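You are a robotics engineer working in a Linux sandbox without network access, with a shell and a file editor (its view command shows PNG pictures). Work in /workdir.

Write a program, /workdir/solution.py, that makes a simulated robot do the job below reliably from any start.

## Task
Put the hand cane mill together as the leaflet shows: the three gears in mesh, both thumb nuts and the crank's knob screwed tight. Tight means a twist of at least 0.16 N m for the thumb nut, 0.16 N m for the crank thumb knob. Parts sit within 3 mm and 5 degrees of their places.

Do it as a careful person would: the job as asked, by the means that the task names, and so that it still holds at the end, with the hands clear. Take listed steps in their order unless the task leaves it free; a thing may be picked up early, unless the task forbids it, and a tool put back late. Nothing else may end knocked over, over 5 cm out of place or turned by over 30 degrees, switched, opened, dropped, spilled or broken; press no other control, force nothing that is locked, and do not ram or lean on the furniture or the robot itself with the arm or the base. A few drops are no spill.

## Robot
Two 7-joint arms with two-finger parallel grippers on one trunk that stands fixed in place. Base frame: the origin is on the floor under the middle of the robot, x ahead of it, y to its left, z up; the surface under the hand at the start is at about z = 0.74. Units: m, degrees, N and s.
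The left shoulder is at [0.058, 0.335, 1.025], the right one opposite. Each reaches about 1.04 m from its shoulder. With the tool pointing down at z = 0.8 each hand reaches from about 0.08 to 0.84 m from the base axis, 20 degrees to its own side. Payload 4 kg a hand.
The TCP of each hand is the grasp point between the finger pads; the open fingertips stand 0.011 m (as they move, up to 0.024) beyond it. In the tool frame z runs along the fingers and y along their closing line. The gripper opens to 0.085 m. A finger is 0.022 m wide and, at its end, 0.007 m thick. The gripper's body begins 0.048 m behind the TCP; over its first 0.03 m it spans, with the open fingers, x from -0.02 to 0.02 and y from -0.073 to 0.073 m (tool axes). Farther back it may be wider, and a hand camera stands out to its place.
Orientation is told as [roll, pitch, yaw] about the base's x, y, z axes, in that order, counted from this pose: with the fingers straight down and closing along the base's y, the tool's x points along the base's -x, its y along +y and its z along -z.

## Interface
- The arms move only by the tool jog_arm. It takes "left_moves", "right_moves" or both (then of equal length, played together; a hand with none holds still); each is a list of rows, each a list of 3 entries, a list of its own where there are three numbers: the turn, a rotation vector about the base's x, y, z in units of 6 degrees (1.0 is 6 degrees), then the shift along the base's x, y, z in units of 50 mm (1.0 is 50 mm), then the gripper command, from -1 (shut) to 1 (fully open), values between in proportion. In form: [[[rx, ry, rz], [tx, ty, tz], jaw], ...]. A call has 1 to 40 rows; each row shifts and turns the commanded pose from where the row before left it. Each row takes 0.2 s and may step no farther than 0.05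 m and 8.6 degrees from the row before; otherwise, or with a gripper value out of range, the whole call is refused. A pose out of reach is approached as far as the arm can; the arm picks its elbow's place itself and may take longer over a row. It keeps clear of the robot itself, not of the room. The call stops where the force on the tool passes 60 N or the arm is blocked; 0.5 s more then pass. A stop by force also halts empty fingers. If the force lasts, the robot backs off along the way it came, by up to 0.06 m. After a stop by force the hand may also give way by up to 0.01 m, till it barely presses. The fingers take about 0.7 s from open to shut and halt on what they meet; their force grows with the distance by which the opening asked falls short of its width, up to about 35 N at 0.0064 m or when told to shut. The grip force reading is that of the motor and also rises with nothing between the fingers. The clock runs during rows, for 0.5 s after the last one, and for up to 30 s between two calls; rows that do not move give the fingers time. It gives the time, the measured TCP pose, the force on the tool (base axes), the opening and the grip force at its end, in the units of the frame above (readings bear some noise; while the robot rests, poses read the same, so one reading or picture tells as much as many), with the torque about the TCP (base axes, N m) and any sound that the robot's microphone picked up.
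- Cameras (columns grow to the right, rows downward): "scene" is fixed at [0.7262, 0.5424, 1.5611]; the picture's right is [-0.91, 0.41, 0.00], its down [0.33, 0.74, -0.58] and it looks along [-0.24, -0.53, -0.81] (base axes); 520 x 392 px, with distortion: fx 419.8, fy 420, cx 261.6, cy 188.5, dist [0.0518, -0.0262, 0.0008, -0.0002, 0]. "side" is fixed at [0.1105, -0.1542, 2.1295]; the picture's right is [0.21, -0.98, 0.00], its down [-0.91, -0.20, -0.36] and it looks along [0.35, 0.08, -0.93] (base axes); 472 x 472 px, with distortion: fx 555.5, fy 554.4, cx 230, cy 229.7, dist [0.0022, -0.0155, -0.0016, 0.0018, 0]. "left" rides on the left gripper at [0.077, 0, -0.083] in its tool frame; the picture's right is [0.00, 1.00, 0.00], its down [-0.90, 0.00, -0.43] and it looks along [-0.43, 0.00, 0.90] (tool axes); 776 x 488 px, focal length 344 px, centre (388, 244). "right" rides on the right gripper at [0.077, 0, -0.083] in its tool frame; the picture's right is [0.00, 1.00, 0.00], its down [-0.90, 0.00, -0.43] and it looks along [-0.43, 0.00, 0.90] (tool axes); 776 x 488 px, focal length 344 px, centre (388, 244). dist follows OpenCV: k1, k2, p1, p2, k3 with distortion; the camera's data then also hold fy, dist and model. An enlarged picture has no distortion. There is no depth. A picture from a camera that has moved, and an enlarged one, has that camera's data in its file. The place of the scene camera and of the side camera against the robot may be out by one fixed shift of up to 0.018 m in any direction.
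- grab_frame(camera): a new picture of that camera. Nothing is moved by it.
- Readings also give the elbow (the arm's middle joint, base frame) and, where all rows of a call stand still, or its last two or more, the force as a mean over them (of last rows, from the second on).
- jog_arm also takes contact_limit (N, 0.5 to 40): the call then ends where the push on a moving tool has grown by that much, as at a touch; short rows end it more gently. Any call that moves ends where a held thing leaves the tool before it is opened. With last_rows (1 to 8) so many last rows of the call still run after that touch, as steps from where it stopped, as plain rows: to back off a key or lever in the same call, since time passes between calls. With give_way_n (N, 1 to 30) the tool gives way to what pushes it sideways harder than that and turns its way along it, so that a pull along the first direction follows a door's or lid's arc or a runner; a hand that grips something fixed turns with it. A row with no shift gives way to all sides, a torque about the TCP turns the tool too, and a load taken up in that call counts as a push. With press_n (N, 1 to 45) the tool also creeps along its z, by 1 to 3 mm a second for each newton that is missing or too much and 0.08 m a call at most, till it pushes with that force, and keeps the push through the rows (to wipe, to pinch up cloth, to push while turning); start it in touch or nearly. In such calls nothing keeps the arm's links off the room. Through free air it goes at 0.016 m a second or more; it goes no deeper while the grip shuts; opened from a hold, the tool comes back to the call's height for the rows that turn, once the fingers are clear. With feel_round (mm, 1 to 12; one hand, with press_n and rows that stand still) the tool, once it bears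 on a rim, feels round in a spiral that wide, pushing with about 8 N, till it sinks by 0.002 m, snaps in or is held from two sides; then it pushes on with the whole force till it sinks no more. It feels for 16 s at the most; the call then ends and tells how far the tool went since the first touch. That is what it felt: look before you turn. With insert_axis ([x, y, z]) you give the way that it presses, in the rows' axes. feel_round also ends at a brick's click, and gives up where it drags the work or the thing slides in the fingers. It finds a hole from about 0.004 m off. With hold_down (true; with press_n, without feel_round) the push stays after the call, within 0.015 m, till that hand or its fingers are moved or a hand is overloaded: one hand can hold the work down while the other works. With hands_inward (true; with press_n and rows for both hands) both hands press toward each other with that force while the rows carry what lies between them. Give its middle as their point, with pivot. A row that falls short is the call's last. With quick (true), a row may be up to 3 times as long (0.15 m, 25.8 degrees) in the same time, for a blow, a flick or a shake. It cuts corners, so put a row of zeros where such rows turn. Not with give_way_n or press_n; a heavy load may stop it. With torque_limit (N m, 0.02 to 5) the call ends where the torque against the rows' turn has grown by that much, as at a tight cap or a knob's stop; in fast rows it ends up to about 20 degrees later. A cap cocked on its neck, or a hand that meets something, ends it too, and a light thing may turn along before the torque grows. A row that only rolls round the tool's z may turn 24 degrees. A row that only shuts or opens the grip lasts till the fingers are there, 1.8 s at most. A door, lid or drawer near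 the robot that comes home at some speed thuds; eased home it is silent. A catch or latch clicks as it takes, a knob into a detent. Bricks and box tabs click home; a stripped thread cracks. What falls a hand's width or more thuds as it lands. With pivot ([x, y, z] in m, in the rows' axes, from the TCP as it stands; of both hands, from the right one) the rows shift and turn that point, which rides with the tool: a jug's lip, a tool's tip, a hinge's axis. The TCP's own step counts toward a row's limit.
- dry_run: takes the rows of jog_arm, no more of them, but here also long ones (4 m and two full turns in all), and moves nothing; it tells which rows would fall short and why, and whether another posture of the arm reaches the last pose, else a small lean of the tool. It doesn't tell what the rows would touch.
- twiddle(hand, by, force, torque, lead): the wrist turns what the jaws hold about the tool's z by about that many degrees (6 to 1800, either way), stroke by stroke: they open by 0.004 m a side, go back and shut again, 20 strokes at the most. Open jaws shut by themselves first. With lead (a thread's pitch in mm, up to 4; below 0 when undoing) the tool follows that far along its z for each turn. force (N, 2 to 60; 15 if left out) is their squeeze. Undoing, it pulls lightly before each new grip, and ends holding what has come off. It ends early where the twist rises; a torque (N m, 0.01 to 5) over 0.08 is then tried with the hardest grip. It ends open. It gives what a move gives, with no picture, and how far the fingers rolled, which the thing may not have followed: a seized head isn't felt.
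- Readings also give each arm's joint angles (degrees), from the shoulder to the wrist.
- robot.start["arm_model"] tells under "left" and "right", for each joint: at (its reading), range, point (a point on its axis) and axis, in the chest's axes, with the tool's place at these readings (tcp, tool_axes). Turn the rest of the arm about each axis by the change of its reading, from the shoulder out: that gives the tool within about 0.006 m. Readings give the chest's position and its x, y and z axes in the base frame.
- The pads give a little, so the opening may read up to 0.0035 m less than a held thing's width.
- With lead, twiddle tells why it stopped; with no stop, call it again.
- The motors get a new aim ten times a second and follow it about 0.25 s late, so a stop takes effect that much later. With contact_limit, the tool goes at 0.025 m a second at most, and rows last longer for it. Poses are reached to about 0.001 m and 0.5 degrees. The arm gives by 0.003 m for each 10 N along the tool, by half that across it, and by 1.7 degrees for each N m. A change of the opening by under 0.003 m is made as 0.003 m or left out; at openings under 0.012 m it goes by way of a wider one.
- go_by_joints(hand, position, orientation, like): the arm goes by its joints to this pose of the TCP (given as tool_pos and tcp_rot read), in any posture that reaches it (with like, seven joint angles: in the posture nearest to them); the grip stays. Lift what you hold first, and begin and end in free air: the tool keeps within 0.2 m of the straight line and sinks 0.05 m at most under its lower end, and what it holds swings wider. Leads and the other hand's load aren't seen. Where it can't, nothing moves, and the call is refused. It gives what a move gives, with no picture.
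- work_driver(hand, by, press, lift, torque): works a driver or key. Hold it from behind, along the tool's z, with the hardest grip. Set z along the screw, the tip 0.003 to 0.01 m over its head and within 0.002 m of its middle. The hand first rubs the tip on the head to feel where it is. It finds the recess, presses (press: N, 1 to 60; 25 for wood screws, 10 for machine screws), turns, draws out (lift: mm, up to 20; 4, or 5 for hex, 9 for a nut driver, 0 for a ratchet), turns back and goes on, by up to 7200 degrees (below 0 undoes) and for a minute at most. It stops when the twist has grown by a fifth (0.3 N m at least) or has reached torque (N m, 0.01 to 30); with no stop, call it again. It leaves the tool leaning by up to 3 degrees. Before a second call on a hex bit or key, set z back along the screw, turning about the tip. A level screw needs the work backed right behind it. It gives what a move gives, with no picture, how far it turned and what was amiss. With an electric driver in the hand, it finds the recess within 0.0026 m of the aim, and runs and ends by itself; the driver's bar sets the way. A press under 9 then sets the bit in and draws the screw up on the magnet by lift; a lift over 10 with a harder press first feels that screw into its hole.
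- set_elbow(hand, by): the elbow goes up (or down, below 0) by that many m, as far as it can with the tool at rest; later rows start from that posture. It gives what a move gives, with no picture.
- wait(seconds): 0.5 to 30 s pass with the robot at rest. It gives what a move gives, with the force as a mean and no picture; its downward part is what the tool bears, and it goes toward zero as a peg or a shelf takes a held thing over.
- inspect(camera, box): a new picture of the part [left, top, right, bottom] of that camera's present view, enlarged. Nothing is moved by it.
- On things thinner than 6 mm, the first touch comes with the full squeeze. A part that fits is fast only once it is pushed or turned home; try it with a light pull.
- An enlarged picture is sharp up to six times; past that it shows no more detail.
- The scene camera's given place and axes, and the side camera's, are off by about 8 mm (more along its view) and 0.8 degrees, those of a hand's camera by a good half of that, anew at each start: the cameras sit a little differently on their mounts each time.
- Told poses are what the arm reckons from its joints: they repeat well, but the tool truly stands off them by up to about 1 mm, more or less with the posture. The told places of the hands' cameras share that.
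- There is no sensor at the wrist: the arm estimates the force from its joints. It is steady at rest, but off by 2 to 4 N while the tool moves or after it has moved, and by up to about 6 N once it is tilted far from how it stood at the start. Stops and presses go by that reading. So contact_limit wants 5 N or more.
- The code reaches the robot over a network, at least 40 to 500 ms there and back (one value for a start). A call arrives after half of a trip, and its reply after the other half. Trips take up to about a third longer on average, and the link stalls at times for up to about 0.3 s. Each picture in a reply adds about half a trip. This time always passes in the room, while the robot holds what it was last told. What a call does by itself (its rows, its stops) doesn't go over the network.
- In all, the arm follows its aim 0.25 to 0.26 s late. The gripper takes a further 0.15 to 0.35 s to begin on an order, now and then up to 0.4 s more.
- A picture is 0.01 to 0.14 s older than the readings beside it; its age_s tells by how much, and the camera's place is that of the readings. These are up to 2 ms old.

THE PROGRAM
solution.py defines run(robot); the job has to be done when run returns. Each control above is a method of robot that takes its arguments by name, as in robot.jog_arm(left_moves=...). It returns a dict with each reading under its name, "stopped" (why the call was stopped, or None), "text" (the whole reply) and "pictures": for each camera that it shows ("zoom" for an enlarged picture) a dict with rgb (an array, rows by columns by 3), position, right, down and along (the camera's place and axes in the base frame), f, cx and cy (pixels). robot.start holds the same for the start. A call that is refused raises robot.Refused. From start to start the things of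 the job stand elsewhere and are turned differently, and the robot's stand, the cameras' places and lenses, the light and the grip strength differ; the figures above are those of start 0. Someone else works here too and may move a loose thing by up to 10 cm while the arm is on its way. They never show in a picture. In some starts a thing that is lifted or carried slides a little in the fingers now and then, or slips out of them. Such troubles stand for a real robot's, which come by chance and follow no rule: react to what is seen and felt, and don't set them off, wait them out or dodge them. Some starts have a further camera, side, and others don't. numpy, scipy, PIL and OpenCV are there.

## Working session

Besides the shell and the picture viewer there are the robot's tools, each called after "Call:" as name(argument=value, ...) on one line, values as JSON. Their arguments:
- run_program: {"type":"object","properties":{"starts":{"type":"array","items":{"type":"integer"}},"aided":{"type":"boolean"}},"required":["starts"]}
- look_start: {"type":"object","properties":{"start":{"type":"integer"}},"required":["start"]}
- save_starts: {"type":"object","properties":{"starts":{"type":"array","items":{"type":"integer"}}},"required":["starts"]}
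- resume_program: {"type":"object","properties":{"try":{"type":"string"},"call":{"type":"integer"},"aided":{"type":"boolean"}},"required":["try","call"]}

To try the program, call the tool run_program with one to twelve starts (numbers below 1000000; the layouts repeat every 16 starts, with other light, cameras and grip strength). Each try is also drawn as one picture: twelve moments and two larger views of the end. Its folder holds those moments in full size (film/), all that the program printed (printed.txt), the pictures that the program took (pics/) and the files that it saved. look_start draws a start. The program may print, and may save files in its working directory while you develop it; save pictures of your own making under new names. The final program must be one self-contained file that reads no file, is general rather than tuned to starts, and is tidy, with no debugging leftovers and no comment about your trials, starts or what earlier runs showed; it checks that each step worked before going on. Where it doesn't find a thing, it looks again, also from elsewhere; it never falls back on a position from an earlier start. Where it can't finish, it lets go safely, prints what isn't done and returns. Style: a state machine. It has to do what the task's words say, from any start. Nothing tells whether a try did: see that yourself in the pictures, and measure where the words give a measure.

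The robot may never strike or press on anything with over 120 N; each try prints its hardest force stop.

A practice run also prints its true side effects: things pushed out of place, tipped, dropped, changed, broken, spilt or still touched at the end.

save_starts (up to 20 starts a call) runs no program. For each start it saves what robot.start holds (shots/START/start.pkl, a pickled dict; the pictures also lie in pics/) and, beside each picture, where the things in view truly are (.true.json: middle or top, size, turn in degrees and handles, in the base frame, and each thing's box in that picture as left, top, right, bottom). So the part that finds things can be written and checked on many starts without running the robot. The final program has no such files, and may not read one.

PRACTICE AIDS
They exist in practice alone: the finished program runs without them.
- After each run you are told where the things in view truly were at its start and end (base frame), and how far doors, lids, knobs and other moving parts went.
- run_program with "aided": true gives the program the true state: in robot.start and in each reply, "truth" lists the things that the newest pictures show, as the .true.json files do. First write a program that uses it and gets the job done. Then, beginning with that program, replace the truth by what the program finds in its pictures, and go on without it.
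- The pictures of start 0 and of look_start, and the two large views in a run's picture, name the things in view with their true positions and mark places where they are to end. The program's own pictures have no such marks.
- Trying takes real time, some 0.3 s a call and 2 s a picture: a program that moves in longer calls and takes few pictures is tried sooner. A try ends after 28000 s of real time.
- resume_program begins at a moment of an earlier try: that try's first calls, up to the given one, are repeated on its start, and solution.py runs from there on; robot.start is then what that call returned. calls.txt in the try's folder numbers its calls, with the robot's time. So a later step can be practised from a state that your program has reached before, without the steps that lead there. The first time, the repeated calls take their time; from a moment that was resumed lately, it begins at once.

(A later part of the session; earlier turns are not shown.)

```bash
cd /workdir; cat src/00_header.py src/10_geometry.py src/20_shapes.py src/22_gripper.py
```

```text
"""Assembles the hand cane mill in the order of its leaflet."""

import collections
import contextlib
import copy
import enum
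import functools
import itertools

import cv2
import numpy as np
from scipy.optimize import least_squares
from scipy.spatial.transform import Rotation


# ---------------------------------------------------------------- geometry

MM = 0.001
UP = np.array([0.0, 0.0, 1.0])


def unit(v):
    v = np.asarray(v, float)
    return v / np.maximum(np.linalg.norm(v, axis=-1, keepdims=True), 1e-12)


def turn(axis, degrees):
    return Rotation.from_rotvec(unit(axis) * np.radians(degrees)).as_matrix()


def turn_z(degrees):
    return turn(UP, degrees)


def rotvec(R):
    """A rotation as a vector whose length is its angle in degrees."""
    return Rotation.from_matrix(R).as_rotvec(degrees=True)


def dot(a, b):
    return (a * b).sum(-1)


def angle_between(a, b):
    return np.degrees(np.arccos(np.clip(dot(unit(a), unit(b)), -1, 1)))


def shortest_turn(a, b):
    """The smallest rotation that takes direction a to direction b."""
    axis = np.cross(a, b)
    if np.linalg.norm(axis) < 1e-9:
        axis = np.cross(a, [1, 0.3, 0.1])
    return turn(axis, angle_between(a, b))


def wrap(angle, period=360.0):
    return (angle + period / 2) % period - period / 2


class Pose:
    """A rigid transform, or a stack of them: axes as the columns of R, origin at p."""

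    def __init__(self, p=(0, 0, 0), R=None):
        self.p = np.array(p, float)
        self.R = np.eye(3) if R is None else np.array(R, float)

    @staticmethod
    def stack(poses):
        return Pose([pose.p for pose in poses], [pose.R for pose in poses])

    def __getitem__(self, index):
        return Pose(self.p[index], self.R[index])

    def __matmul__(self, other):
        return Pose((self.R @ other.p[..., None])[..., 0] + self.p, self.R @ other.R)

    def __call__(self, points):
        return np.asarray(points) @ self.R.T + self.p

    def local(self, points):
        return (np.asarray(points) - self.p) @ self.R

    def inverse(self):
        R = np.swapaxes(self.R, -1, -2)
        return Pose(-(R @ self.p[..., None])[..., 0], R)

    def shifted(self, by):
        return Pose(self.p + by, self.R)

    def raised(self, by):
        return self.shifted(UP * by)

    def backed(self, by):
        """Drawn back along its own z."""
        return self.shifted(-self.axis * by)

    def turned(self, R, about):
        return Pose(R @ (self.p - about) + about, R @ self.R)

    def spun(self, degrees):
        """Turned about its own z."""
        return Pose(self.p, self.R @ turn_z(degrees))

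    def gap(self, other):
        """Distance in m and angle in degrees to another pose."""
        return np.array([np.linalg.norm(other.p - self.p), np.linalg.norm(rotvec(other.R @ self.R.T))])

    @property
    def axis(self):
        return self.R[..., 2]

    @property
    def yaw(self):
        return np.degrees(np.arctan2(self.R[1, 0], self.R[0, 0]))

    @property
    def tilt(self):
        return angle_between(self.axis, UP)


def at_mm(x=0.0, y=0.0, z=0.0, yaw=0.0):
    return Pose(np.array([x, y, z]) * MM, turn_z(yaw))


def slab_span(origin, ray, low, high):
    ray = np.where(np.abs(ray) < 1e-9, 1e-9, ray)
    a, b = (low - origin) / ray, (high - origin) / ray
    return np.minimum(a, b), np.maximum(a, b)


class Rod:
    """A cylinder along z (sizes in mm)."""

    def __init__(self, radius, z0, z1, at=(0, 0)):
        self.r, self.z0, self.z1, self.at = radius * MM, z0 * MM, z1 * MM, np.array(at) * MM

    def distance(self, P):
        radial = np.hypot(P[..., 0] - self.at[0], P[..., 1] - self.at[1]) - self.r
        axial = np.maximum(self.z0 - P[..., 2], P[..., 2] - self.z1)
        outside = np.hypot(np.maximum(radial, 0), np.maximum(axial, 0))
        return outside + np.minimum(np.maximum(radial, axial), 0)

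    def span(self, P, rays):
        """Where rays from P enter and leave."""
        o, d = P[:, :2] - self.at, rays[:, :2]
        a, b = np.maximum((d * d).sum(1), 1e-12), (o * d).sum(1)
        root = np.sqrt(np.maximum(b * b - a * ((o * o).sum(1) - self.r ** 2), 0))
        t0, t1 = slab_span(P[:, 2], rays[:, 2], self.z0, self.z1)
        return np.maximum(t0, (-b - root) / a), np.minimum(t1, (-b + root) / a)

    def skin(self, step):
        a = np.linspace(0, 2 * np.pi, max(8, int(2 * np.pi * self.r / step)), endpoint=False)
        rim = self.at + self.r * np.column_stack([np.cos(a), np.sin(a)])
        heights = np.linspace(self.z0, self.z1, 2 + int((self.z1 - self.z0) / step))
        return np.vstack([np.column_stack([rim, np.full(len(rim), z)]) for z in heights])


class Block:
    """A box given by its ranges in a frame of its own (sizes in mm)."""

    def __init__(self, x, y, z, frame=None):
        self.low, self.high = np.sort(np.array([x, y, z]) * MM).T
        self.frame = frame or Pose()

    def distance(self, P):
        Q = self.frame.local(P)
        q = np.maximum(self.low - Q, Q - self.high)
        return np.linalg.norm(np.maximum(q, 0), axis=-1) + np.minimum(q.max(-1), 0)

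    def span(self, P, rays):
        t0, t1 = slab_span(self.frame.local(P), rays @ self.frame.R, self.low, self.high)
        return t0.max(1), t1.min(1)

    def skin(self, step):
        ticks = [np.linspace(a, b, 2 + int((b - a) / step)) for a, b in zip(self.low, self.high)]
        grid = np.stack(np.meshgrid(*ticks), -1).reshape(-1, 3)
        return self.frame(grid[((grid == self.low) | (grid == self.high)).any(1)])


class Shape:
    """A rigid thing: solids that hide and collide, and the edges that a camera sees of it."""

    def __init__(self, spacing=1.5):
        self.spacing = spacing
        self.solids, self.voids, self.walls = [], [], []
        self.points, self.tangents = np.zeros((0, 3)), np.zeros((0, 3))

    def count(self, length):
        return max(2, int(round(length / self.spacing)))

    def add_edge(self, points, tangents):
        self.points = np.vstack([self.points, points * MM])
        self.tangents = np.vstack([self.tangents, np.broadcast_to(tangents, points.shape)])

    def line(self, a, b):
        a, b = np.array(a, float), np.array(b, float)
        n = self.count(np.linalg.norm(b - a))
        self.add_edge(a + np.outer((np.arange(n) + 0.5) / n, b - a), unit(b - a))

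    def loop(self, corners):
        for a, b in zip(corners, np.roll(corners, -1, axis=0)):
            self.line(a, b)

    def ring(self, radius, z, at=(0, 0), sparse=1):
        n = max(12, self.count(2 * np.pi * radius / sparse))
        a = np.linspace(0, 2 * np.pi, n, endpoint=False)
        c, s = np.cos(a), np.sin(a)
        self.add_edge(np.column_stack([at[0] + radius * c, at[1] + radius * s, np.full(n, z)]),
                      np.column_stack([-s, c, np.zeros(n)]))

    def wall(self, radius, z0, z1, at=(0, 0)):
        """A round wall, which shows as two lines that depend on the viewpoint."""
        n = self.count(z1 - z0)
        heights = z0 + (z1 - z0) * (np.arange(n) + 0.5) / n
        self.walls.append((np.array(at) * MM, radius * MM, heights * MM))

    def rod(self, radius, z0, z1, at=(0, 0), rings=(0, 1)):
        self.solids.append(Rod(radius, z0, z1, at))
        self.wall(radius, z0, z1, at)
        for end in rings:
            self.ring(radius, (z0, z1)[end], at)

    def bore(self, radius, z0, z1, at=(0, 0), rings=(0, 1)):
        self.voids.append(Rod(radius, z0 - 0.05, z1 + 0.05, at))
        for end in rings:
            self.ring(radius, (z0, z1)[end], at)

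    def rectangle(self, x, y, z, frame=None):
        corners = np.array([[x[0], y[0], z], [x[1], y[0], z], [x[1], y[1], z], [x[0], y[1], z]])
        corners = (frame or Pose())(corners * MM) / MM
        self.loop(corners)
        return corners

    def block(self, x, y, z, frame=None):
        self.solids.append(Block(x, y, z, frame))
        for a, b in zip(self.rectangle(x, y, z[0], frame), self.rectangle(x, y, z[1], frame)):
            self.line(a, b)

    def edges(self, eye):
        """Edge points and their directions as seen from eye, hidden ones included."""
        points, tangents = [self.points], [self.tangents]
        for at, radius, heights in self.walls:
            d = eye[:2] - at
            if np.hypot(*d) < 1.2 * radius:
                continue
            for side in (-1, 1):
                a = np.arctan2(d[1], d[0]) + side * np.arccos(radius / np.hypot(*d))
                xy = at + radius * np.array([np.cos(a), np.sin(a)])
                points.append(np.column_stack([np.tile(xy, (len(heights), 1)), heights]))
                tangents.append(np.tile(UP, (len(heights), 1)))
        return np.vstack(points), np.vstack(tangents)

    def hides(self, P, eye, graze=0.5 * MM):
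        """Which of the points P this shape hides from eye."""
        rays, reach = unit(eye - P), np.linalg.norm(eye - P, axis=1)
        gaps = [void.span(P, rays) for void in self.voids]
        hidden = np.zeros(len(P), bool)
        for solid in self.solids:
            t0, t1 = solid.span(P, rays)
            t0, t1 = np.maximum(t0, 0), np.minimum(t1, reach)
            if not (t1 - t0 > graze).any():
                continue
            for a, b in gaps:
                t0 = np.where((a <= t0 + 0.1 * MM) & (b > a), np.maximum(t0, b), t0)
                t1 = np.where((b >= t1 - 0.1 * MM) & (b > a), np.minimum(t1, a), t1)
            hidden |= t1 - t0 > graze
        return hidden

    def distance(self, P):
        return np.min([solid.distance(P) for solid in self.solids], axis=0)

    def skin(self):
        return np.vstack([solid.skin(5 * MM) for solid in self.solids])

    def hull(self):
        return np.vstack([solid.skin(60 * MM) for solid in self.solids])

    def middle(self):
        return (self.hull.min(0) + self.hull.max(0)) / 2

    def flesh(self):
        """Some points a little inside, where its colour shows."""
        return self.middle + 0.8 * (self.skin[::1 + len(self.skin) // 60] - self.middle)

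    def radius(self):
        return np.linalg.norm(self.hull - self.middle, axis=1).max()


class Assembly(Shape):
    """Shapes that stand fixed to one another, seen as one."""

    def __init__(self, members):
        super().__init__()
        self.members = members

    def edges(self, eye):
        found = [(pose, *shape.edges(pose.local(eye))) for shape, pose in self.members]
        return (np.vstack([pose(points) for pose, points, _ in found]),
                np.vstack([tangents @ pose.R.T for pose, _, tangents in found]))

    def hides(self, P, eye):
        return np.any([shape.hides(pose.local(P), pose.local(eye)) for shape, pose in self.members], 0)

    def hull(self):
        return np.vstack([pose(shape.hull) for shape, pose in self.members])


# ---------------------------------------------------------------- the mill's parts (sizes in mm)

HOLES = ((-18, -31), (-18, 31), (18, 0))
STUDS = ((0, -82), (0, 82))
SLOT = at_mm(31, 50, 0, -40.9)
COUNTERWEIGHT = (0, 57.4)
THREAD_PITCH = 1.25


def base_shape():
    s = Shape(1.5)
    s.solids += [Block((-68, 68), (-104, 104), (-22, 0)), Block((-90, -68), (-12, 12), (-22, 0)),
                 Block((-19.6, 19.6), (-6.45, 6.45), (0, 10), SLOT)]
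    s.spacing = 3
    s.rectangle((-68.2, 68.2), (-104.1, 104.1), 0.4)
    s.spacing = 1.2
    for at in HOLES:
        s.ring(10.3, 0, at)
    for at in STUDS:
        s.rod(4, 0, 97, at, rings=())
        s.ring(3, 98, at)
    s.rectangle((-19.6, 19.6), (-6.45, 6.45), 10, SLOT)
    s.rectangle((-16.35, 16.35), (-3.28, 3.28), 10, SLOT)
    return s


def guide_shape():
    s = Shape(1.0)
    s.block((-16, 16), (-3, 3), (0, 62))
    s.spacing = 0.2
    for x, z in itertools.product((-16, 16), (0, 62)):
        s.line((x, -2.5, z), (x, 2.5, z))
    s.spacing = 1.0
    s.voids.append(Block((-10.5, 10.5), (-3.1, 3.1), (21.3, 46.3)))
    for y in (-3, 3):
        for x in (-10.5, 10.5):
            s.line((x, y, 25), (x, y, 42.5))
        for z in (21.3, 46.3):
            s.line((-6.5, y, z), (6.5, y, z))
    return s


def bush_shape():
    s = Shape(1.0)
    s.rod(14, 11.5, 19.5)
    s.rod(10, 1, 11.5, rings=(0,))
    s.solids.append(Rod(9, 0, 1))
    s.bore(7.37, 0, 18.5)
    s.bore(8.36, 18.5, 19.5, rings=(1,))
    return s


def roller_shape(square_top, tip_top=None):
    s = Shape(1.2)
    s.rod(7, 2, 16, rings=(0,))
    s.ring(5.6, 0)
    s.solids += [Rod(5.6, 0, 2), Rod(20.8, 16, 76), Rod(22, 18.9, 19.1), Rod(22, 72.9, 73.1)]
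    for z in (16, 76):
        s.ring(21, z)
    s.spacing = 3
    for z in range(19, 76, 6):
        s.ring(22, z, sparse=1.5)
    s.wall(21.5, 16, 76)
    s.spacing = 1.2
    s.rod(7, 76, 90)
    s.block((-4.9, 4.9), (-4.9, 4.9), (90, square_top - 2))
    s.solids.append(Block((-3.4, 3.4), (-3.4, 3.4), (square_top - 2, square_top)))
    s.rectangle((-3.4, 3.4), (-3.4, 3.4), square_top)
    if tip_top:
        s.rod(2.9, square_top, tip_top, rings=())
    return s


def square_shape(top):
    """The square end of a roller's shaft."""
    s = Shape(0.6)
    s.block((-4.9, 4.9), (-4.9, 4.9), (90, top - 2))
    s.rectangle((-3.4, 3.4), (-3.4, 3.4), top)
    return s


def sleeve_shape():
    s = Shape(1.0)
    s.rod(9, 0, 70)
    s.bore(4.55, 0, 70)
    return s


def bridge_shape():
    s = Shape(2.0)
    s.block((-29, 29), (-98, 98), (0, 10))
    s.spacing = 1.2
    for at in HOLES:
        s.bore(7.7, 0, 10, at)
    for at in STUDS:
        s.bore(4.7, 0, 10, at)
    return s


def thumb_shape(radius, collar_radius, collar_top, top, bore):
    s = Shape(1.0)
    s.rod(radius, collar_top, top)
    s.rod(collar_radius, 0, collar_top, rings=(0,))
    s.bore(bore, 0, top)
    return s


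def gear_shape():
    s = Shape(1.0)
    s.rod(11, 10, 22)
    s.solids.append(Rod(19, 0, 10))
    s.voids.append(Block((-5.3, 5.3), (-5.3, 5.3), (-0.05, 22.05)))
    profile = np.array([(18.8, -2.7), (23.7, -2.27), (27, -0.93), (27, 0.93), (23.7, 2.27), (18.8, 2.7)])
    for yaw in range(0, 180, 30):
        s.solids.append(Block((-26.5, 26.5), (-1.6, 1.6), (0, 10), at_mm(yaw=yaw)))
    for z in (0, 10):
        tooth = np.column_stack([profile, np.full(len(profile), z)])
        s.loop(np.vstack([tooth @ turn_z(yaw).T for yaw in range(0, 360, 30)]))
    for z in (0, 22):
        s.rectangle((-5.3, 5.3), (-5.3, 5.3), z)
    return s


def gear_bore_shape():
    s = Shape(0.6)
    s.solids.append(Rod(11, 0, 22))
    for z in (0, 22):
        s.rectangle((-5.3, 5.3), (-5.3, 5.3), z)
    return s


def crank_shape():
    s = Shape(1.2)
    s.rod(12, 0, 12)
    s.rectangle((-5.27, 5.27), (-5.27, 5.27), 12)
    s.voids.append(Block((-5.27, 5.27), (-5.27, 5.27), (-0.05, 12.05)))
    s.solids.append(Block((-8, 8), (-81, 57), (4, 10.7)))
    for x, z in itertools.product((-8, 8), (4, 10.7)):
        s.line((x, -81, z), (x, -10, z))
        s.line((x, 10, z), (x, 43, z))
    s.rod(9, 14, 53, (0, -72.3), rings=())
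    s.solids.append(Rod(7, 10, 56, (0, -72.3)))
    s.ring(7, 56, (0, -72.3))
    s.rod(15.5, 6, 21.3, COUNTERWEIGHT)
    s.solids.append(Rod(11, 21.3, 26.4, COUNTERWEIGHT))
    s.ring(11, 26.4, COUNTERWEIGHT)
    return s


def board_shape():
    s = Shape(5.0)
    s.block((-170.3, 149.2), (-399.5, 399.5), (-30, -22))
    return s


def fixtures_shape():
    """What the work board carries beside the base: stands, pegs, a holder and rails."""
    s = Shape(1.5)
    for y in (180, 265, 350):
        s.rod(16, -22, -5.5, (90, y))
        s.bore(7.6, -22, -5.5, (90, y), rings=(1,))
    for y in (290, 350):
        s.rod(4, -22, -8, (-10, y))
    s.block((-18, -2), (180, 220), (-22, -8))
    for y in (-205, -325):
        s.block((55, 125), (y - 4, y + 4), (-22, -14))
    return s


def box_shape(x, y, z):
    s = Shape()
    s.solids.append(Block(x, y, z))
    return s


def leaflet_shape(*sides):
    """The leaflet on its stand, with the edges of its lower corners on the given sides."""
    s = Shape(3.0)
    lean = Pose((0, 0, 4 * MM), turn((0, 1, 0), -60))
    for side in sides:
        corner, *ends = lean(np.array([(0, 210, 0), (0, 90, 0), (130, 210, 0)]) * [1, side, 1] * MM) / MM
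        for end in ends:
            s.line(corner, end)
    s.solids += [Block((0, 297), (-210, 210), (-4, 0), lean), Block((60, 200), (-209, 209), (0, 100))]
    return s


BASE = base_shape()
BOARD = board_shape()
FIXTURES = fixtures_shape()
TABLE = box_shape((-500, 600), (-1000, 1000), (-80, -30))
LEAFLET, LEAFLET_CORNERS = leaflet_shape(-1, 1), (leaflet_shape(-1), leaflet_shape(1))
BACKGROUND = Shape()
BACKGROUND.solids.append(Block((0, 330), (-240, 240), (-200, 0), at_mm(162, 0, -26) @ Pose(R=turn((0, 1, 0), -60))))


# ---------------------------------------------------------------- the gripper (sizes in mm)

DOWN = np.diag([-1.0, 1.0, -1.0])
FULL_OPENING = 85


def tip_reach(width):
    """How far the fingertips stand beyond the TCP at this opening."""
    return np.sqrt(57.15 ** 2 - (width / 2 - 5.5) ** 2) - 32.6


@functools.lru_cache(maxsize=None)
def fingers_shape(width):
    s, tip, half = Shape(), tip_reach(width), width / 2
    for side in (-1, 1):
        def across(inner, outer):
            return side * inner, side * outer
        s.solids += [Block((-11, 11), across(half, half + 7.5), (tip - 37.5, tip)),
                     Block((-9, 9), across(half + 7.5, half + 13.5), (tip - 37.5, tip - 6)),
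                     Block((-18, 18), across(half + 4, half + 32), (tip - 52, tip - 34)),
                     Block((-20, 20), across(half, half / 2 + 51), (tip - 70, tip - 52))]
    return s


@functools.lru_cache(maxsize=None)
def gripper_shape(width):
    s = Shape()
    body = [Block((-22, 22), (-73, 73), (-112, -50)), Rod(47, -355, -72),
            Block((30, 97), (-24, 24), (-140, -76)), Block((-57, -28), (-19, 19), (-120, -78)),
            Block((35, 82), (-47, 47), (-162, -136))]
    fingers = fingers_shape(width).solids
    s.solids = fingers + body
    s.skin = np.vstack([solid.skin((4 if k % 4 < 2 else 7) * MM) for k, solid in enumerate(fingers)]
                       + [solid.skin(14 * MM) for solid in body])
    return s


def turning_hand_shape():
    """The room that a hand sweeps while it turns the knob, from the knob's seat."""
    s = Shape()
    s.solids = [Rod(37, 6, 45), Rod(57, 40, 65), Rod(76, 58, 200), Rod(100, 104, 200)]
    return s


TURNING_HAND = turning_hand_shape()


def pad_faces_shape(width):
    """The light sides of the two pads, which the hand's own camera sees."""
    s, tip = Shape(1.0), tip_reach(width)
    for side in (-1, 1):
        inner, outer = side * (width / 2 + 1.2), side * (width / 2 + 6.6)
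        s.spacing = 1.0
        for y in (inner, outer):
            s.line((11, y, tip - 36.5), (11, y, tip - 8))
        s.spacing = 0.2
        s.line((11, inner + side * 0.7, tip - 37.5), (11, outer - side * 0.7, tip - 37.5))
        s.solids.append(Block((-11, 10), (inner, outer), (tip - 37, tip - 1)))
    return s
```

```bash
cd /workdir; cat src/30_vision.py src/32_search.py src/34_calibration.py src/36_kinds.py
```

```text
# ---------------------------------------------------------------- fitting shapes to pictures

def nearest_rotation(M):
    u, _, vt = np.linalg.svd(M)
    return u @ vt


def sample(image, uv, interpolation=cv2.INTER_LINEAR):
    """The image's values at points given as an array of shape (rows, columns, 2)."""
    return cv2.remap(image, np.ascontiguousarray(uv, np.float32), None, interpolation)


class Tint:
    """A range of colours: a hue with its spread (degrees), and ranges of saturation and brightness."""

    def __init__(self, hue=0, spread=360, saturation=(0, 1), value=(0, 1)):
        self.hue, self.spread, self.saturation, self.value = hue, spread, saturation, value

    def match(self, hsv):
        hue, *levels = np.moveaxis(hsv, -1, 0)
        match = np.clip(3 - 2 * np.abs(wrap(hue - self.hue)) / self.spread, 0, 1)
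        for level, (low, high) in zip(levels, (self.saturation, self.value)):
            match = match * np.clip(1 + np.minimum(level - low, high - level) / 0.1, 0, 1)
        return match.astype(np.float32)


class Mount:
    """How a hand's camera truly sits, as against its told place."""

    def __init__(self):
        self.error = Pose()


class View:
    """One picture of a hand's camera, with whatever stood in the way when it was taken."""

    def __init__(self, picture, mount, blockers=()):
        self.rgb, self.mount, self.blockers = picture["rgb"], mount, list(blockers)
        axes = np.column_stack([picture["right"], picture["down"], picture["along"]])
        self.told = Pose(picture["position"], nearest_rotation(axes))
        self.f, self.centre = picture["f"], np.array([picture["cx"], picture["cy"]]) - 0.5
        self.size, self.mask = np.array(self.rgb.shape[1::-1]), None

    @property
    def camera(self):
        return self.told @ self.mount.error

    def slopes(self):
        """Colour gradients along the picture's columns and rows, in units of its grain."""
        tones = cv2.GaussianBlur(np.sqrt(self.rgb.astype(np.float32) + 12), (0, 0), 0.9)
        gx, gy = cv2.Sobel(tones, -1, 1, 0), cv2.Sobel(tones, -1, 0, 1)
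        grain = max(float(np.median(np.linalg.norm(gx[::4, ::4], axis=2))), 0.2)
        return gx / grain, gy / grain

    def hsv(self):
        smooth = cv2.GaussianBlur(self.rgb.astype(np.float32) + 3, (0, 0), 0.8)
        return cv2.cvtColor(smooth / 258, cv2.COLOR_RGB2HSV)

    def shifted(self, by):
        view = copy.copy(self)
        view.told, view.blockers = self.told.shifted(by), [(shape, pose.shifted(by)) for shape, pose in self.blockers]
        return view

    def tinted(self, tint):
        """This view with only those edges left that border on the given colours."""
        if tint is None:
            return self
        view = copy.copy(self)
        view.mask = cv2.dilate(tint.match(self.hsv), np.ones((7, 7)))
        view.slopes = tuple(slope * view.mask[..., None] for slope in self.slopes)
        return view

    def project(self, P):
        C = self.camera.local(P)
        return self.centre + self.f * C[..., :2] / np.maximum(C[..., 2:], 1e-4)

    def inside(self, uv, margin=3):
        return ((uv > margin) & (uv < self.size - 1 - margin)).all(-1)

    def on_level(self, uv, z):
        """The points at height z that show at these pixels."""
        camera = self.camera
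        xy = (np.asarray(uv, float) - self.centre) / self.f
        rays = np.concatenate([xy, np.ones_like(xy[..., :1])], -1) @ camera.R.T
        return camera.p + rays * ((z - camera.p[2]) / np.minimum(rays[..., 2:], -1e-6))

    def shows(self, P, others=()):
        """Which of the points are in the picture and not behind something."""
        seen, eye = self.inside(self.project(P)), self.camera.p
        for shape, pose in self.blockers + list(others):
            if not seen.any():
                break
            rays, to_middle = unit(P[seen] - eye), pose(shape.middle) - eye
            if np.linalg.norm(np.cross(rays, to_middle), axis=1).min() < shape.radius:
                seen[seen] = ~shape.hides(pose.local(P[seen]), pose.local(eye))
        return seen

    def visible_edges(self, shape, pose, others=()):
        points, tangents = shape.edges(pose.local(self.camera.p))
        seen = self.shows(pose(points), [(shape, pose), *others])
        return points[seen], tangents[seen]


class Matches:
    """The steps in brightness that lie across a shape's edges in one view."""

    CHOICES = 4

    def __init__(self, view, shape, pose, reach, others=()):
        self.view = view
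        points, tangents = view.visible_edges(shape, pose, others)
        uv = view.project(pose(points))
        along = view.project(pose(points + tangents * 0.2 * MM)) - uv
        depth = view.camera.local(pose(points))[:, 2]
        keep = np.linalg.norm(along, axis=1) > 0.25 * 0.2 * MM * view.f / depth
        self.points, self.uv, along = points[keep], uv[keep], unit(along[keep])
        self.normal = along[:, ::-1] * [1, -1]
        self.count = len(self.points)
        if self.count:
            self.pixel = float(np.median(depth)) / view.f
            self.find_steps(along, int(np.clip(reach / self.pixel, 4, 60)))

    def find_steps(self, along, reach):
        offsets = np.arange(-reach, reach + 1)
        line = self.uv[:, None] + offsets[:, None] * self.normal[:, None]
        gx, gy = (sum(sample(g, line + s * along[:, None]) for s in (-1.3, 0, 1.3)) / 3
                  for g in self.view.slopes)
        nx, ny = self.normal[:, 0, None, None], self.normal[:, 1, None, None]
        across = np.linalg.norm(gx * nx + gy * ny, axis=2)
        askew = np.linalg.norm(gy * nx - gx * ny, axis=2)
        before, here, after = across[:, :-2], across[:, 1:-1], across[:, 2:]
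        clean = np.maximum(here - 1.6 * askew[:, 1:-1] - 1.5, 0)
        strength = np.where((here > before) & (here >= after), clean / (clean + 2.5), 0)
        place = offsets[1:-1] + 0.5 * (after - before) / np.maximum(2 * here - before - after, 1e-6)
        order = np.argsort(-strength * (1 - 0.4 * np.abs(offsets[1:-1]) / reach), 1)[:, :self.CHOICES]
        self.offsets = np.take_along_axis(place, order, 1)
        self.strength = np.take_along_axis(strength, order, 1)

    def residuals(self, pose, tolerance):
        """Per edge point: the way to its likeliest step in m, and the weight of that match."""
        moved = ((self.view.project(pose(self.points)) - self.uv) * self.normal).sum(1)
        misses = (self.offsets - moved[:, None]) * self.pixel
        weights = self.strength * np.exp(-0.5 * (misses / max(tolerance, 0.8 * self.pixel)) ** 2)
        best = np.arange(self.count), weights.argmax(1)
        return misses[best], weights[best]

    def sensitivities(self, pose):
        """Edge points in the camera's frame, and how their shifts show across the edges."""
        C = self.view.camera.local(pose(self.points))
        slope = np.column_stack([self.normal, -(self.normal * C[:, :2]).sum(1) / C[:, 2]])
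        return C, slope * (self.pixel * self.view.f / C[:, 2:])

    def pose_jacobian(self, pose):
        slope = self.sensitivities(pose)[1] @ self.view.camera.R.T
        return np.hstack([slope, np.cross(pose(self.points) - pose.p, slope)])

    def camera_jacobian(self, pose):
        C, slope = self.sensitivities(pose)
        return -np.hstack([slope, np.cross(C, slope)])

    def noise(self, tolerance):
        return np.sqrt(max(self.count / 60, 1)) * max(tolerance / 2, 0.4 * self.pixel)


def nudged(pose, step):
    return Pose(pose.p + step[:3], Rotation.from_rotvec(step[3:]).as_matrix() @ pose.R)


def difference(pose, origin):
    return np.concatenate([pose.p - origin.p, np.radians(rotvec(pose.R @ origin.R.T))])


def stiffness(shift_mm, turn_degrees, axes=np.eye(3)):
    """The inverse covariance of a pose that is known to these deviations along these axes."""
    K = np.zeros((6, 6))
    K[:3, :3] = axes @ np.diag((np.ones(3) * shift_mm * MM) ** -2) @ axes.T
    K[3:, 3:] = axes @ np.diag(np.radians(np.ones(3) * turn_degrees) ** -2) @ axes.T
    return K


def stages(start_mm, end_mm=0.15):
    n = max(2, int(np.ceil(np.log(start_mm / end_mm) / np.log(2.2))) + 1)
    return np.geomspace(start_mm, end_mm, n) * MM


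Fit = collections.namedtuple("Fit", "pose support count")


def support(matches, pose, tolerance=0.3 * MM):
    """The share of the edge points in view that the pictures bear out, and their number."""
    weights = [m.residuals(pose, tolerance)[1] for m in matches if m.count]
    count = sum(map(len, weights))
    return (float(np.concatenate(weights).mean()) if count else 0.0), count


def fit_pose(shape, pose, views, known, start_mm=2.0, others=(), prior=None, end_mm=0.15):
    """Move a shape until its edges lie on those in the views; known holds it near the prior."""
    prior, matches = prior or pose, []
    for tolerance in stages(start_mm, end_mm):
        matches = [m for m in (Matches(v, shape, pose, 2.5 * tolerance, others) for v in views)
                   if m.count]
        for _ in range(4):
            H, g = known.copy(), -known @ difference(pose, prior)
            for m in matches:
                misses, weights = m.residuals(pose, tolerance)
                J = m.pose_jacobian(pose)
                weighted = J.T * (weights / m.noise(tolerance) ** 2)
                H += weighted @ J
                g += weighted @ misses
            pose = nudged(pose, np.linalg.solve(H, g))
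    return Fit(pose, *support(matches, pose, max(2 * end_mm, 0.3) * MM))


# ---------------------------------------------------------------- searching for shapes

BINS = 8


class EdgeMap:
    """A view at a coarse scale: how much each pixel looks like an edge of each direction."""

    def __init__(self, view, depth, pixel=0.8 * MM):
        self.view = view
        scale = min(1.0, depth / view.f / pixel)
        size = np.round(view.size * scale).astype(int)
        small = cv2.resize(view.rgb, tuple(size), interpolation=cv2.INTER_AREA)
        self.f, self.centre = view.f * scale, (view.centre + 0.5) * scale - 0.5
        self.width, self.height = size
        tones = cv2.GaussianBlur(np.sqrt(small.astype(np.float32) + 12), (0, 0), 0.7)
        gx, gy = cv2.Sobel(tones, -1, 1, 0), cv2.Sobel(tones, -1, 0, 1)
        a, b = (gx * gx - gy * gy).sum(2), 2 * (gx * gy).sum(2)
        power, heading = (a * a + b * b) ** 0.25, 0.5 * np.arctan2(b, a)
        grid = np.stack(np.meshgrid(np.arange(size[0]), np.arange(size[1])), -1)
        step = np.stack([np.cos(heading), np.sin(heading)], -1)
        ridge = (power >= sample(power, grid + step)) & (power >= sample(power, grid - step))
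        clean = np.maximum(power - 2 * max(np.median(power), 0.3), 0)
        strength = (ridge * clean / (clean + 1.5)).astype(np.float32)
        if view.mask is not None:
            strength *= cv2.resize(view.mask, tuple(size), interpolation=cv2.INTER_AREA)
        self.free = self.free_of_blockers(scale)
        self.maps = np.stack([self.spread(strength, heading, k) * self.free for k in range(BINS)])
        self.busy, self.coloured = cv2.dilate(strength * self.free, np.ones((21, 21))) * self.free, {}

    @staticmethod
    def spread(strength, heading, k):
        off = np.abs(wrap(heading - k * np.pi / BINS, np.pi)) / (np.pi / BINS)
        near = strength * np.clip(1.7 - off, 0, 1).astype(np.float32)
        wide = np.maximum(0.85 * cv2.dilate(near, np.ones((3, 3))), 0.5 * cv2.dilate(near, np.ones((5, 5))))
        wide = np.maximum(near, wide)
        return wide - 0.6 * cv2.GaussianBlur(wide, (0, 0), 7)

    def free_of_blockers(self, scale):
        free = np.ones((self.height, self.width), np.uint8)
        for shape, pose in self.view.blockers:
            for solid in shape.solids:
                P = pose(solid.skin(10 * MM))
                P = P[self.view.camera.local(P)[:, 2] > 0.02]
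                if len(P) > 3:
                    hull = cv2.convexHull(np.round(self.view.project(P) * scale).astype(np.int32))
                    cv2.fillConvexPoly(free, hull, 0)
        free = cv2.erode(free, np.ones((5, 5)), borderValue=0)
        return free.astype(np.float32)

    def blobs(self, tint):
        """Where something of this colour may be: near its pixels and near edges."""
        if tint not in self.coloured:
            colour = cv2.resize(tint.match(self.view.hsv), (self.width, self.height), interpolation=cv2.INTER_AREA)
            self.coloured[tint] = cv2.dilate(colour, np.ones((9, 9))) * self.busy
        return self.coloured[tint]

    def pixels(self, C):
        """Flat pixel indices for points in the camera's frame, clipped to the blank border."""
        zoom = np.float32(self.f) / np.maximum(C[2], np.float32(0.01))
        u = np.clip(C[0] * zoom + np.float32(self.centre[0] + 0.5), 0, self.width - 1)
        v = np.clip(C[1] * zoom + np.float32(self.centre[1] + 0.5), 0, self.height - 1)
        return v.astype(np.int32) * self.width + u.astype(np.int32)

    def lookup(self, image, P):
        return image.ravel()[self.pixels(self.view.camera.local(P).T.astype(np.float32))]

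    def score(self, shape, poses, shifts):
        """Mean edge response, and the share in view, for each pose moved by each shift."""
        camera = self.view.camera
        outlines = [outline(shape, pose.local(camera.p)) for pose in poses]
        P = camera.local(np.array([pose(points) for pose, (points, _) in zip(poses, outlines)]))
        T = np.array([tangents @ pose.R.T for pose, (_, tangents) in zip(poses, outlines)]) @ camera.R
        along = T[..., :2] - P[..., :2] / P[..., 2:] * T[..., 2:]
        bins = np.round(np.arctan2(along[..., 0], -along[..., 1]) * BINS / np.pi).astype(np.int32) % BINS
        P, shifts = P.astype(np.float32), (shifts @ camera.R).astype(np.float32)
        index = self.pixels([P[..., k, None] + shifts[:, k] for k in range(3)])
        share = self.free.ravel()[index].mean(1)
        total = self.maps.ravel()[index + bins[..., None] * (self.width * self.height)].mean(1)
        return total / np.maximum(share, 0.6), share


def outline(shape, eye):
    """A fixed number of the edge points that show from about this viewpoint."""
    offset = eye - shape.middle
    key = tuple(np.round(unit(offset) * 7).astype(int)), int(round(2 * np.log2(np.linalg.norm(offset))))
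    return outline_from(shape, *key)


@functools.lru_cache(maxsize=None)
def outline_from(shape, direction, octave):
    eye = shape.middle + unit(direction) * 2 ** (octave / 2)
    points, tangents = shape.edges(eye)
    seen = ~shape.hides(points, eye) & (np.abs((tangents * unit(eye - points)).sum(1)) < 0.96)
    seen = np.flatnonzero(seen) if seen.any() else np.arange(len(points))
    chosen = seen[np.linspace(0, len(seen) - 1, 64).astype(int)]
    return points[chosen], tangents[chosen]


def grid_shifts(half_width, step):
    ticks = np.arange(-round(half_width / step), round(half_width / step) + 1) * step
    x, y = np.meshgrid(ticks, ticks)
    return np.column_stack([x.ravel(), y.ravel(), np.zeros(x.size)])


def joint_score(maps, shape, poses, shifts):
    """The score over several views, those that fit best counting most; zero where none sees."""
    total = np.zeros((len(poses), len(shifts)))
    weight, best = total.copy(), total.copy()
    for edge_map in maps:
        score, share = edge_map.score(shape, poses, shifts)
        counts = np.clip(2.5 * share - 1, 0, 1)
        total += counts * score
        weight += counts
        best = np.maximum(best, counts * score)
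    doubt = 0.3 if len(maps) > 1 else 1e-3
    return 0.75 * total / (weight + doubt) + 0.25 * best


def best_placings(maps, shape, poses, shifts, count=1, apart=6 * MM):
    """The best few of the shifted poses, no two of them alike, with their scores."""
    chunk = max(1, 6000 // len(shifts))
    score = np.vstack([joint_score(maps, shape, poses[k:k + chunk], shifts)
                       for k in range(0, len(poses), chunk)])
    probes = shape.skin[::max(1, len(shape.skin) // 12)]
    found = []
    for flat in np.argsort(-score, axis=None)[:60 * count]:
        i, j = np.unravel_index(flat, score.shape)
        pose = poses[i].shifted(shifts[j])
        if all(np.abs(pose(probes) - other(probes)).max() > apart for _, other in found):
            found.append((float(score[i, j]), pose))
        if len(found) == count:
            break
    return found


def align(shape, poses, views, half_width, known, count=1, others=(), end_mm=0.15):
    """Search about the given poses, level with them, and fit the best placings closely."""
    middle = poses[0](shape.middle)
    step = max(1.0 * MM, half_width / 14)
    maps = [EdgeMap(v, np.linalg.norm(middle - v.camera.p), 0.55 * step) for v in views]
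    placings = best_placings(maps, shape, poses, grid_shifts(half_width, step), count, 2.5 * step)
    fits = [fit_pose(shape, pose, views, known, max(1.2, step / MM), others, end_mm=end_mm)
            for _, pose in placings]
    return max(fits, key=lambda fit: fit.support)


# ---------------------------------------------------------------- calibrating a hand's camera

def sight_base(view, guess, half_width=12 * MM):
    """The base as this one view has it, whatever the camera's error."""
    heights = [guess.raised(z * MM) for z in (0, -3, 3, -6, 6, -9, 9, -12, 12)]
    return align(BASE, heights, [view], half_width, stiffness(8, 1.5), count=4)


def sight_pads(view, tool, width):
    """The tool as its own camera has it, found by the pads."""
    pads, view.blockers = pad_faces_shape(width), []
    ticks = np.arange(-14, 14.1) * MM
    shifts = np.array(list(itertools.product(ticks, ticks[3:-3], ticks))) @ tool.R.T
    placings = best_placings([EdgeMap(view, 0.1, 0.4 * MM)], pads, [tool], shifts, 6, 1.5 * MM)
    fits = [fit_pose(pads, pose, [view], stiffness(5, 0.02), 0.8, end_mm=0.12) for _, pose in placings]
    return max(fits, key=lambda fit: fit.support)


def solve_mount(mount, sightings, guess, pads=None):
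    """Set the camera's error so that all views agree about the base and the pads.

    Returns the base and how badly they still disagree (about 1 when all is well).
    """
    relative = [(view.told, view.camera.inverse() @ pose) for view, pose in sightings]
    noise = np.repeat([0.5 * MM, np.radians(0.12)], 3)
    spread = np.repeat([5 * MM, np.radians(0.6)], 3)
    anchors = [(view.told, view.camera.local(seen.p), tool.p) for view, seen, tool in filter(None, [pads])]

    def unpack(x):
        return nudged(Pose(), x[:6]), Pose(x[6:9], turn_z(x[9]))

    def misses(x):
        error, base = unpack(x)
        gaps = [difference(told @ error @ seen, base) / noise for told, seen in relative]
        gaps += [((told @ error)(seen) - true) / (0.1 * MM) for told, seen, true in anchors]
        return np.concatenate(gaps + [x[:6] / spread])

    start = np.concatenate([np.zeros(6), guess.p, [guess.yaw]])
    best = least_squares(misses, start, loss="soft_l1", x_scale="jac")
    mount.error, base = unpack(best.x)
    return base, np.sqrt(np.mean(best.fun[:-6] ** 2))


# ---------------------------------------------------------------- kinds of part and the leaflet's steps

Grip = collections.namedtuple("Grip", "tool hold width cost")
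ALL_ROUND = range(0, 360, 15)
ANY_PITCH = sorted({sign * pitch for sign in (-1, 1)
                    for pitch in (0, 5, 10, 15, 22, 30, 38, 45, 60, 75, 90, 105, 120, 135, 150, 165, 180)})[1:]
SMALL_PITCH = (0, -5, 5, -10, 10, -20, 20)
SIDE_ROOM = 5
LETTING_GO = 3


def grips(point, width, depth, spins=ALL_ROUND, pitches=ANY_PITCH, rolls=(0,), cost=0):
    """Ways to pinch a part at a point, with the fingertips reaching past it by depth (mm).

    A rolled grip meets the faces askew, and the part then rights itself between the pads.
    """
    found, point = [], np.array(point) * MM
    for spin, pitch, roll in itertools.product(spins, pitches, rolls):
        R = turn_z(spin) @ turn((0, 1, 0), pitch) @ DOWN
        square = Pose(point + R[:, 2] * (depth - tip_reach(width)) * MM, R)
        tool = square.turned(turn(R[:, 0], roll), point).shifted(R[:, 2] * abs(roll) * width * MM / 115)
        found.append(Grip(tool, square.inverse(), width, cost + 2 * abs(roll)))
    return found


class Looks:
    """How a kind of part shows when it lies about.

    rests: the tilts (degrees) in which it lies on a level top; leans: further tilts, against an edge
    spins: the turns about its own axis that a search has to tell apart
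    faint: whether its edges have to be picked out by its colour
    """

    def __init__(self, tint, rests, leans, spins=(0,), faint=False):
        self.tint, self.rests, self.leans, self.spins = tint, rests, leans, spins
        self.edge_tint = tint if faint else None


class Kind:
    """One kind of part.

    period: the turn about its axis after which it looks the same (0 for a round part)
    drop: from how far above its seat (mm) it may be let go
    margin: how far the hands keep away from it while it lies about (mm)
    """

    def __init__(self, name, shape, count, looks, grips, period=0, drop=0, margin=2.5, heavy=False):
        self.name, self.shape, self.count, self.looks, self.grips = name, shape, count, looks, grips
        self.period, self.drop, self.margin, self.heavy = period, drop, margin, heavy
        self.tools = Pose.stack([grip.tool for grip in grips])
        self.holds = Pose.stack([grip.hold for grip in grips])
        self.costs = np.array([grip.cost for grip in grips], float)

    @functools.lru_cache(maxsize=None)
    def admits(self, index):
        """Whether the part leaves the opened gripper room to come to this grip."""
        grip = self.grips[index]
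        skin = gripper_shape(grip.width + 2 * SIDE_ROOM).skin
        if any(self.shape.distance(grip.tool.backed(d * MM)(skin)).min() < MM for d in (0, 20)):
            return False
        return self.shape.distance(grip.hold.inverse()(gripper_shape(grip.width).skin)).min() > -0.7 * MM


def roller_grips(square_middle):
    return (grips((0, 0, square_middle), 10, 7, range(0, 360, 90), cost=4)
            + grips((0, 0, 84), 14, 5) + grips((0, 0, 47), 44, 12, cost=6))


RED, GREEN, ORANGE = Tint(3, 18, (0.3, 1)), Tint(138, 25, (0.3, 1)), Tint(28, 14, (0.6, 1))
BRASS, STEEL, BLACK = Tint(38, 22, (0.3, 1)), Tint(saturation=(0, 0.2), value=(0.3, 1)), Tint(value=(0, 0.33))
ROLLER_LOOKS = Looks(STEEL, (0, 90), (74, 82, 98, 106))
THUMB_LEANS = (15, 30, 45, 60, 75, 90, 120, 145, 165)

GUIDE = Kind("cane guide", guide_shape(), 1, Looks(RED, (0, 90), (60, 75, 105, 120), faint=True),
             grips((0, 0, 53), 6, 8, (0, 180)) + grips((0, 0, 48), 32, 8, (90, 270), cost=6)
             + grips((0, 0, 31), 32, 2, (90, 270), cost=15) + grips((0, 0, 11), 6, 8, (0, 180), cost=15),
             period=180, drop=2)
BUSH = Kind("bronze bush", bush_shape(), 3, Looks(BRASS, (0, 180, 70, 90), (18, 36, 54, 112, 135, 160)),
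            grips((0, 0, 15.5), 28, 6) + grips((0, 0, 15.5), 28, 2.5, cost=5) + grips((0, 0, 5.5), 20, 3.5, cost=8),
            drop=5)
SHORT_ROLLER = Kind("short roller", roller_shape(110), 2, ROLLER_LOOKS, roller_grips(100), 90, 3, 5, heavy=True)
LONG_ROLLER = Kind("long roller", roller_shape(122.5, 134), 1, ROLLER_LOOKS, roller_grips(110), 90, 3, 5, heavy=True)
SLEEVE = Kind("spacer sleeve", sleeve_shape(), 2, Looks(BLACK, (0, 90), (70, 80)),
              grips((0, 0, 58), 18, 9) + grips((0, 0, 35), 18, 7, cost=6) + grips((0, 0, 12), 18, 9, cost=6),
              drop=12, margin=4)
BRIDGE = Kind("mill bridge", bridge_shape(), 1, Looks(GREEN, (0,), (8, 16), (0, 90, 180, 270)),
              grips((0, 0, 5), 58, 4.5, (90, 270), SMALL_PITCH, (0, -4, 4, -8, 8))
              + grips((0, 0, 5), 58, 2, (90, 270), SMALL_PITCH, (0, -4, 4), cost=10),
              period=360, drop=6)
NUT = Kind("thumb nut", thumb_shape(14.8, 8, 4, 14, 4.3), 2, Looks(STEEL, (0, 180), THUMB_LEANS),
           grips((0, 0, 9), 30, 6) + grips((0, 0, 9), 30, 2, cost=8))
GEAR = Kind("brass gear", gear_shape(), 3, Looks(BRASS, (0, 180), (14, 28, 45, 90, 145, 165), (0, 7.5, 15, 22.5)),
            grips((0, 0, 16), 22, 4.5) + grips((0, 0, 16), 22, 1, cost=8)
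            + grips((0, 0, 5), 54, 4, range(0, 360, 30), cost=20),
            period=90, drop=3)
CRANK = Kind("mill crank", crank_shape(), 1, Looks(STEEL, (0,), (15, 80, 95), (90, 270)),
             grips((0, 0, 6), 24, 4.5, (90, 270), SMALL_PITCH, (0, -4, 4))
             + grips((0, 28, 7), 16, 4, (90, 270), cost=20),
             period=360, drop=2)
KNOB = Kind("crank thumb knob", thumb_shape(15.15, 8.5, 6, 18, 3.4), 1, Looks(BLACK, (0, 180), THUMB_LEANS),
            grips((0, 0, 12), 30, 6) + grips((0, 0, 12), 30, 2, cost=8))

ROLLERS = [LONG_ROLLER, SHORT_ROLLER]
FAMILIES = ([BRIDGE], [GEAR], [GUIDE], [BUSH], [SLEEVE], ROLLERS, [CRANK], [KNOB], [NUT])
KINDS = [kind for family in FAMILIES for kind in family]
SQUARES = {SHORT_ROLLER: square_shape(110), LONG_ROLLER: square_shape(122.5), GEAR: gear_bore_shape()}

# seat: the part's place on the base; entry: how far above it (mm) the part first meets the mill;
# period: the turn about its axis after which the seat is the same (0 where any turn will do).
Step = collections.namedtuple("Step", "kind seat entry period")

STEPS = (
    [Step(GUIDE, SLOT, 10, 180)]
    + [Step(BUSH, at_mm(*at, -11.5), 11.5, 0) for at in HOLES]
    + [Step(kind, at_mm(*at, -8), 16, 0) for kind, at in zip((SHORT_ROLLER, SHORT_ROLLER, LONG_ROLLER), HOLES)]
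    + [Step(SLEEVE, at_mm(*at, 0), 98, 0) for at in STUDS]
    + [Step(BRIDGE, at_mm(0, 0, 70), 56, 360)]
    + [Step(NUT, at_mm(*at, 80), 18, 0) for at in STUDS]
    + [Step(GEAR, at_mm(*at, 82, yaw), entry, 90) for at, yaw, entry in zip(HOLES[::-1], (0, 24.5, 5.5), (44, 20, 20))]
    + [Step(CRANK, at_mm(*HOLES[2], 104), 22, 360), Step(KNOB, at_mm(*HOLES[2], 116), 10, 0)]
)
```

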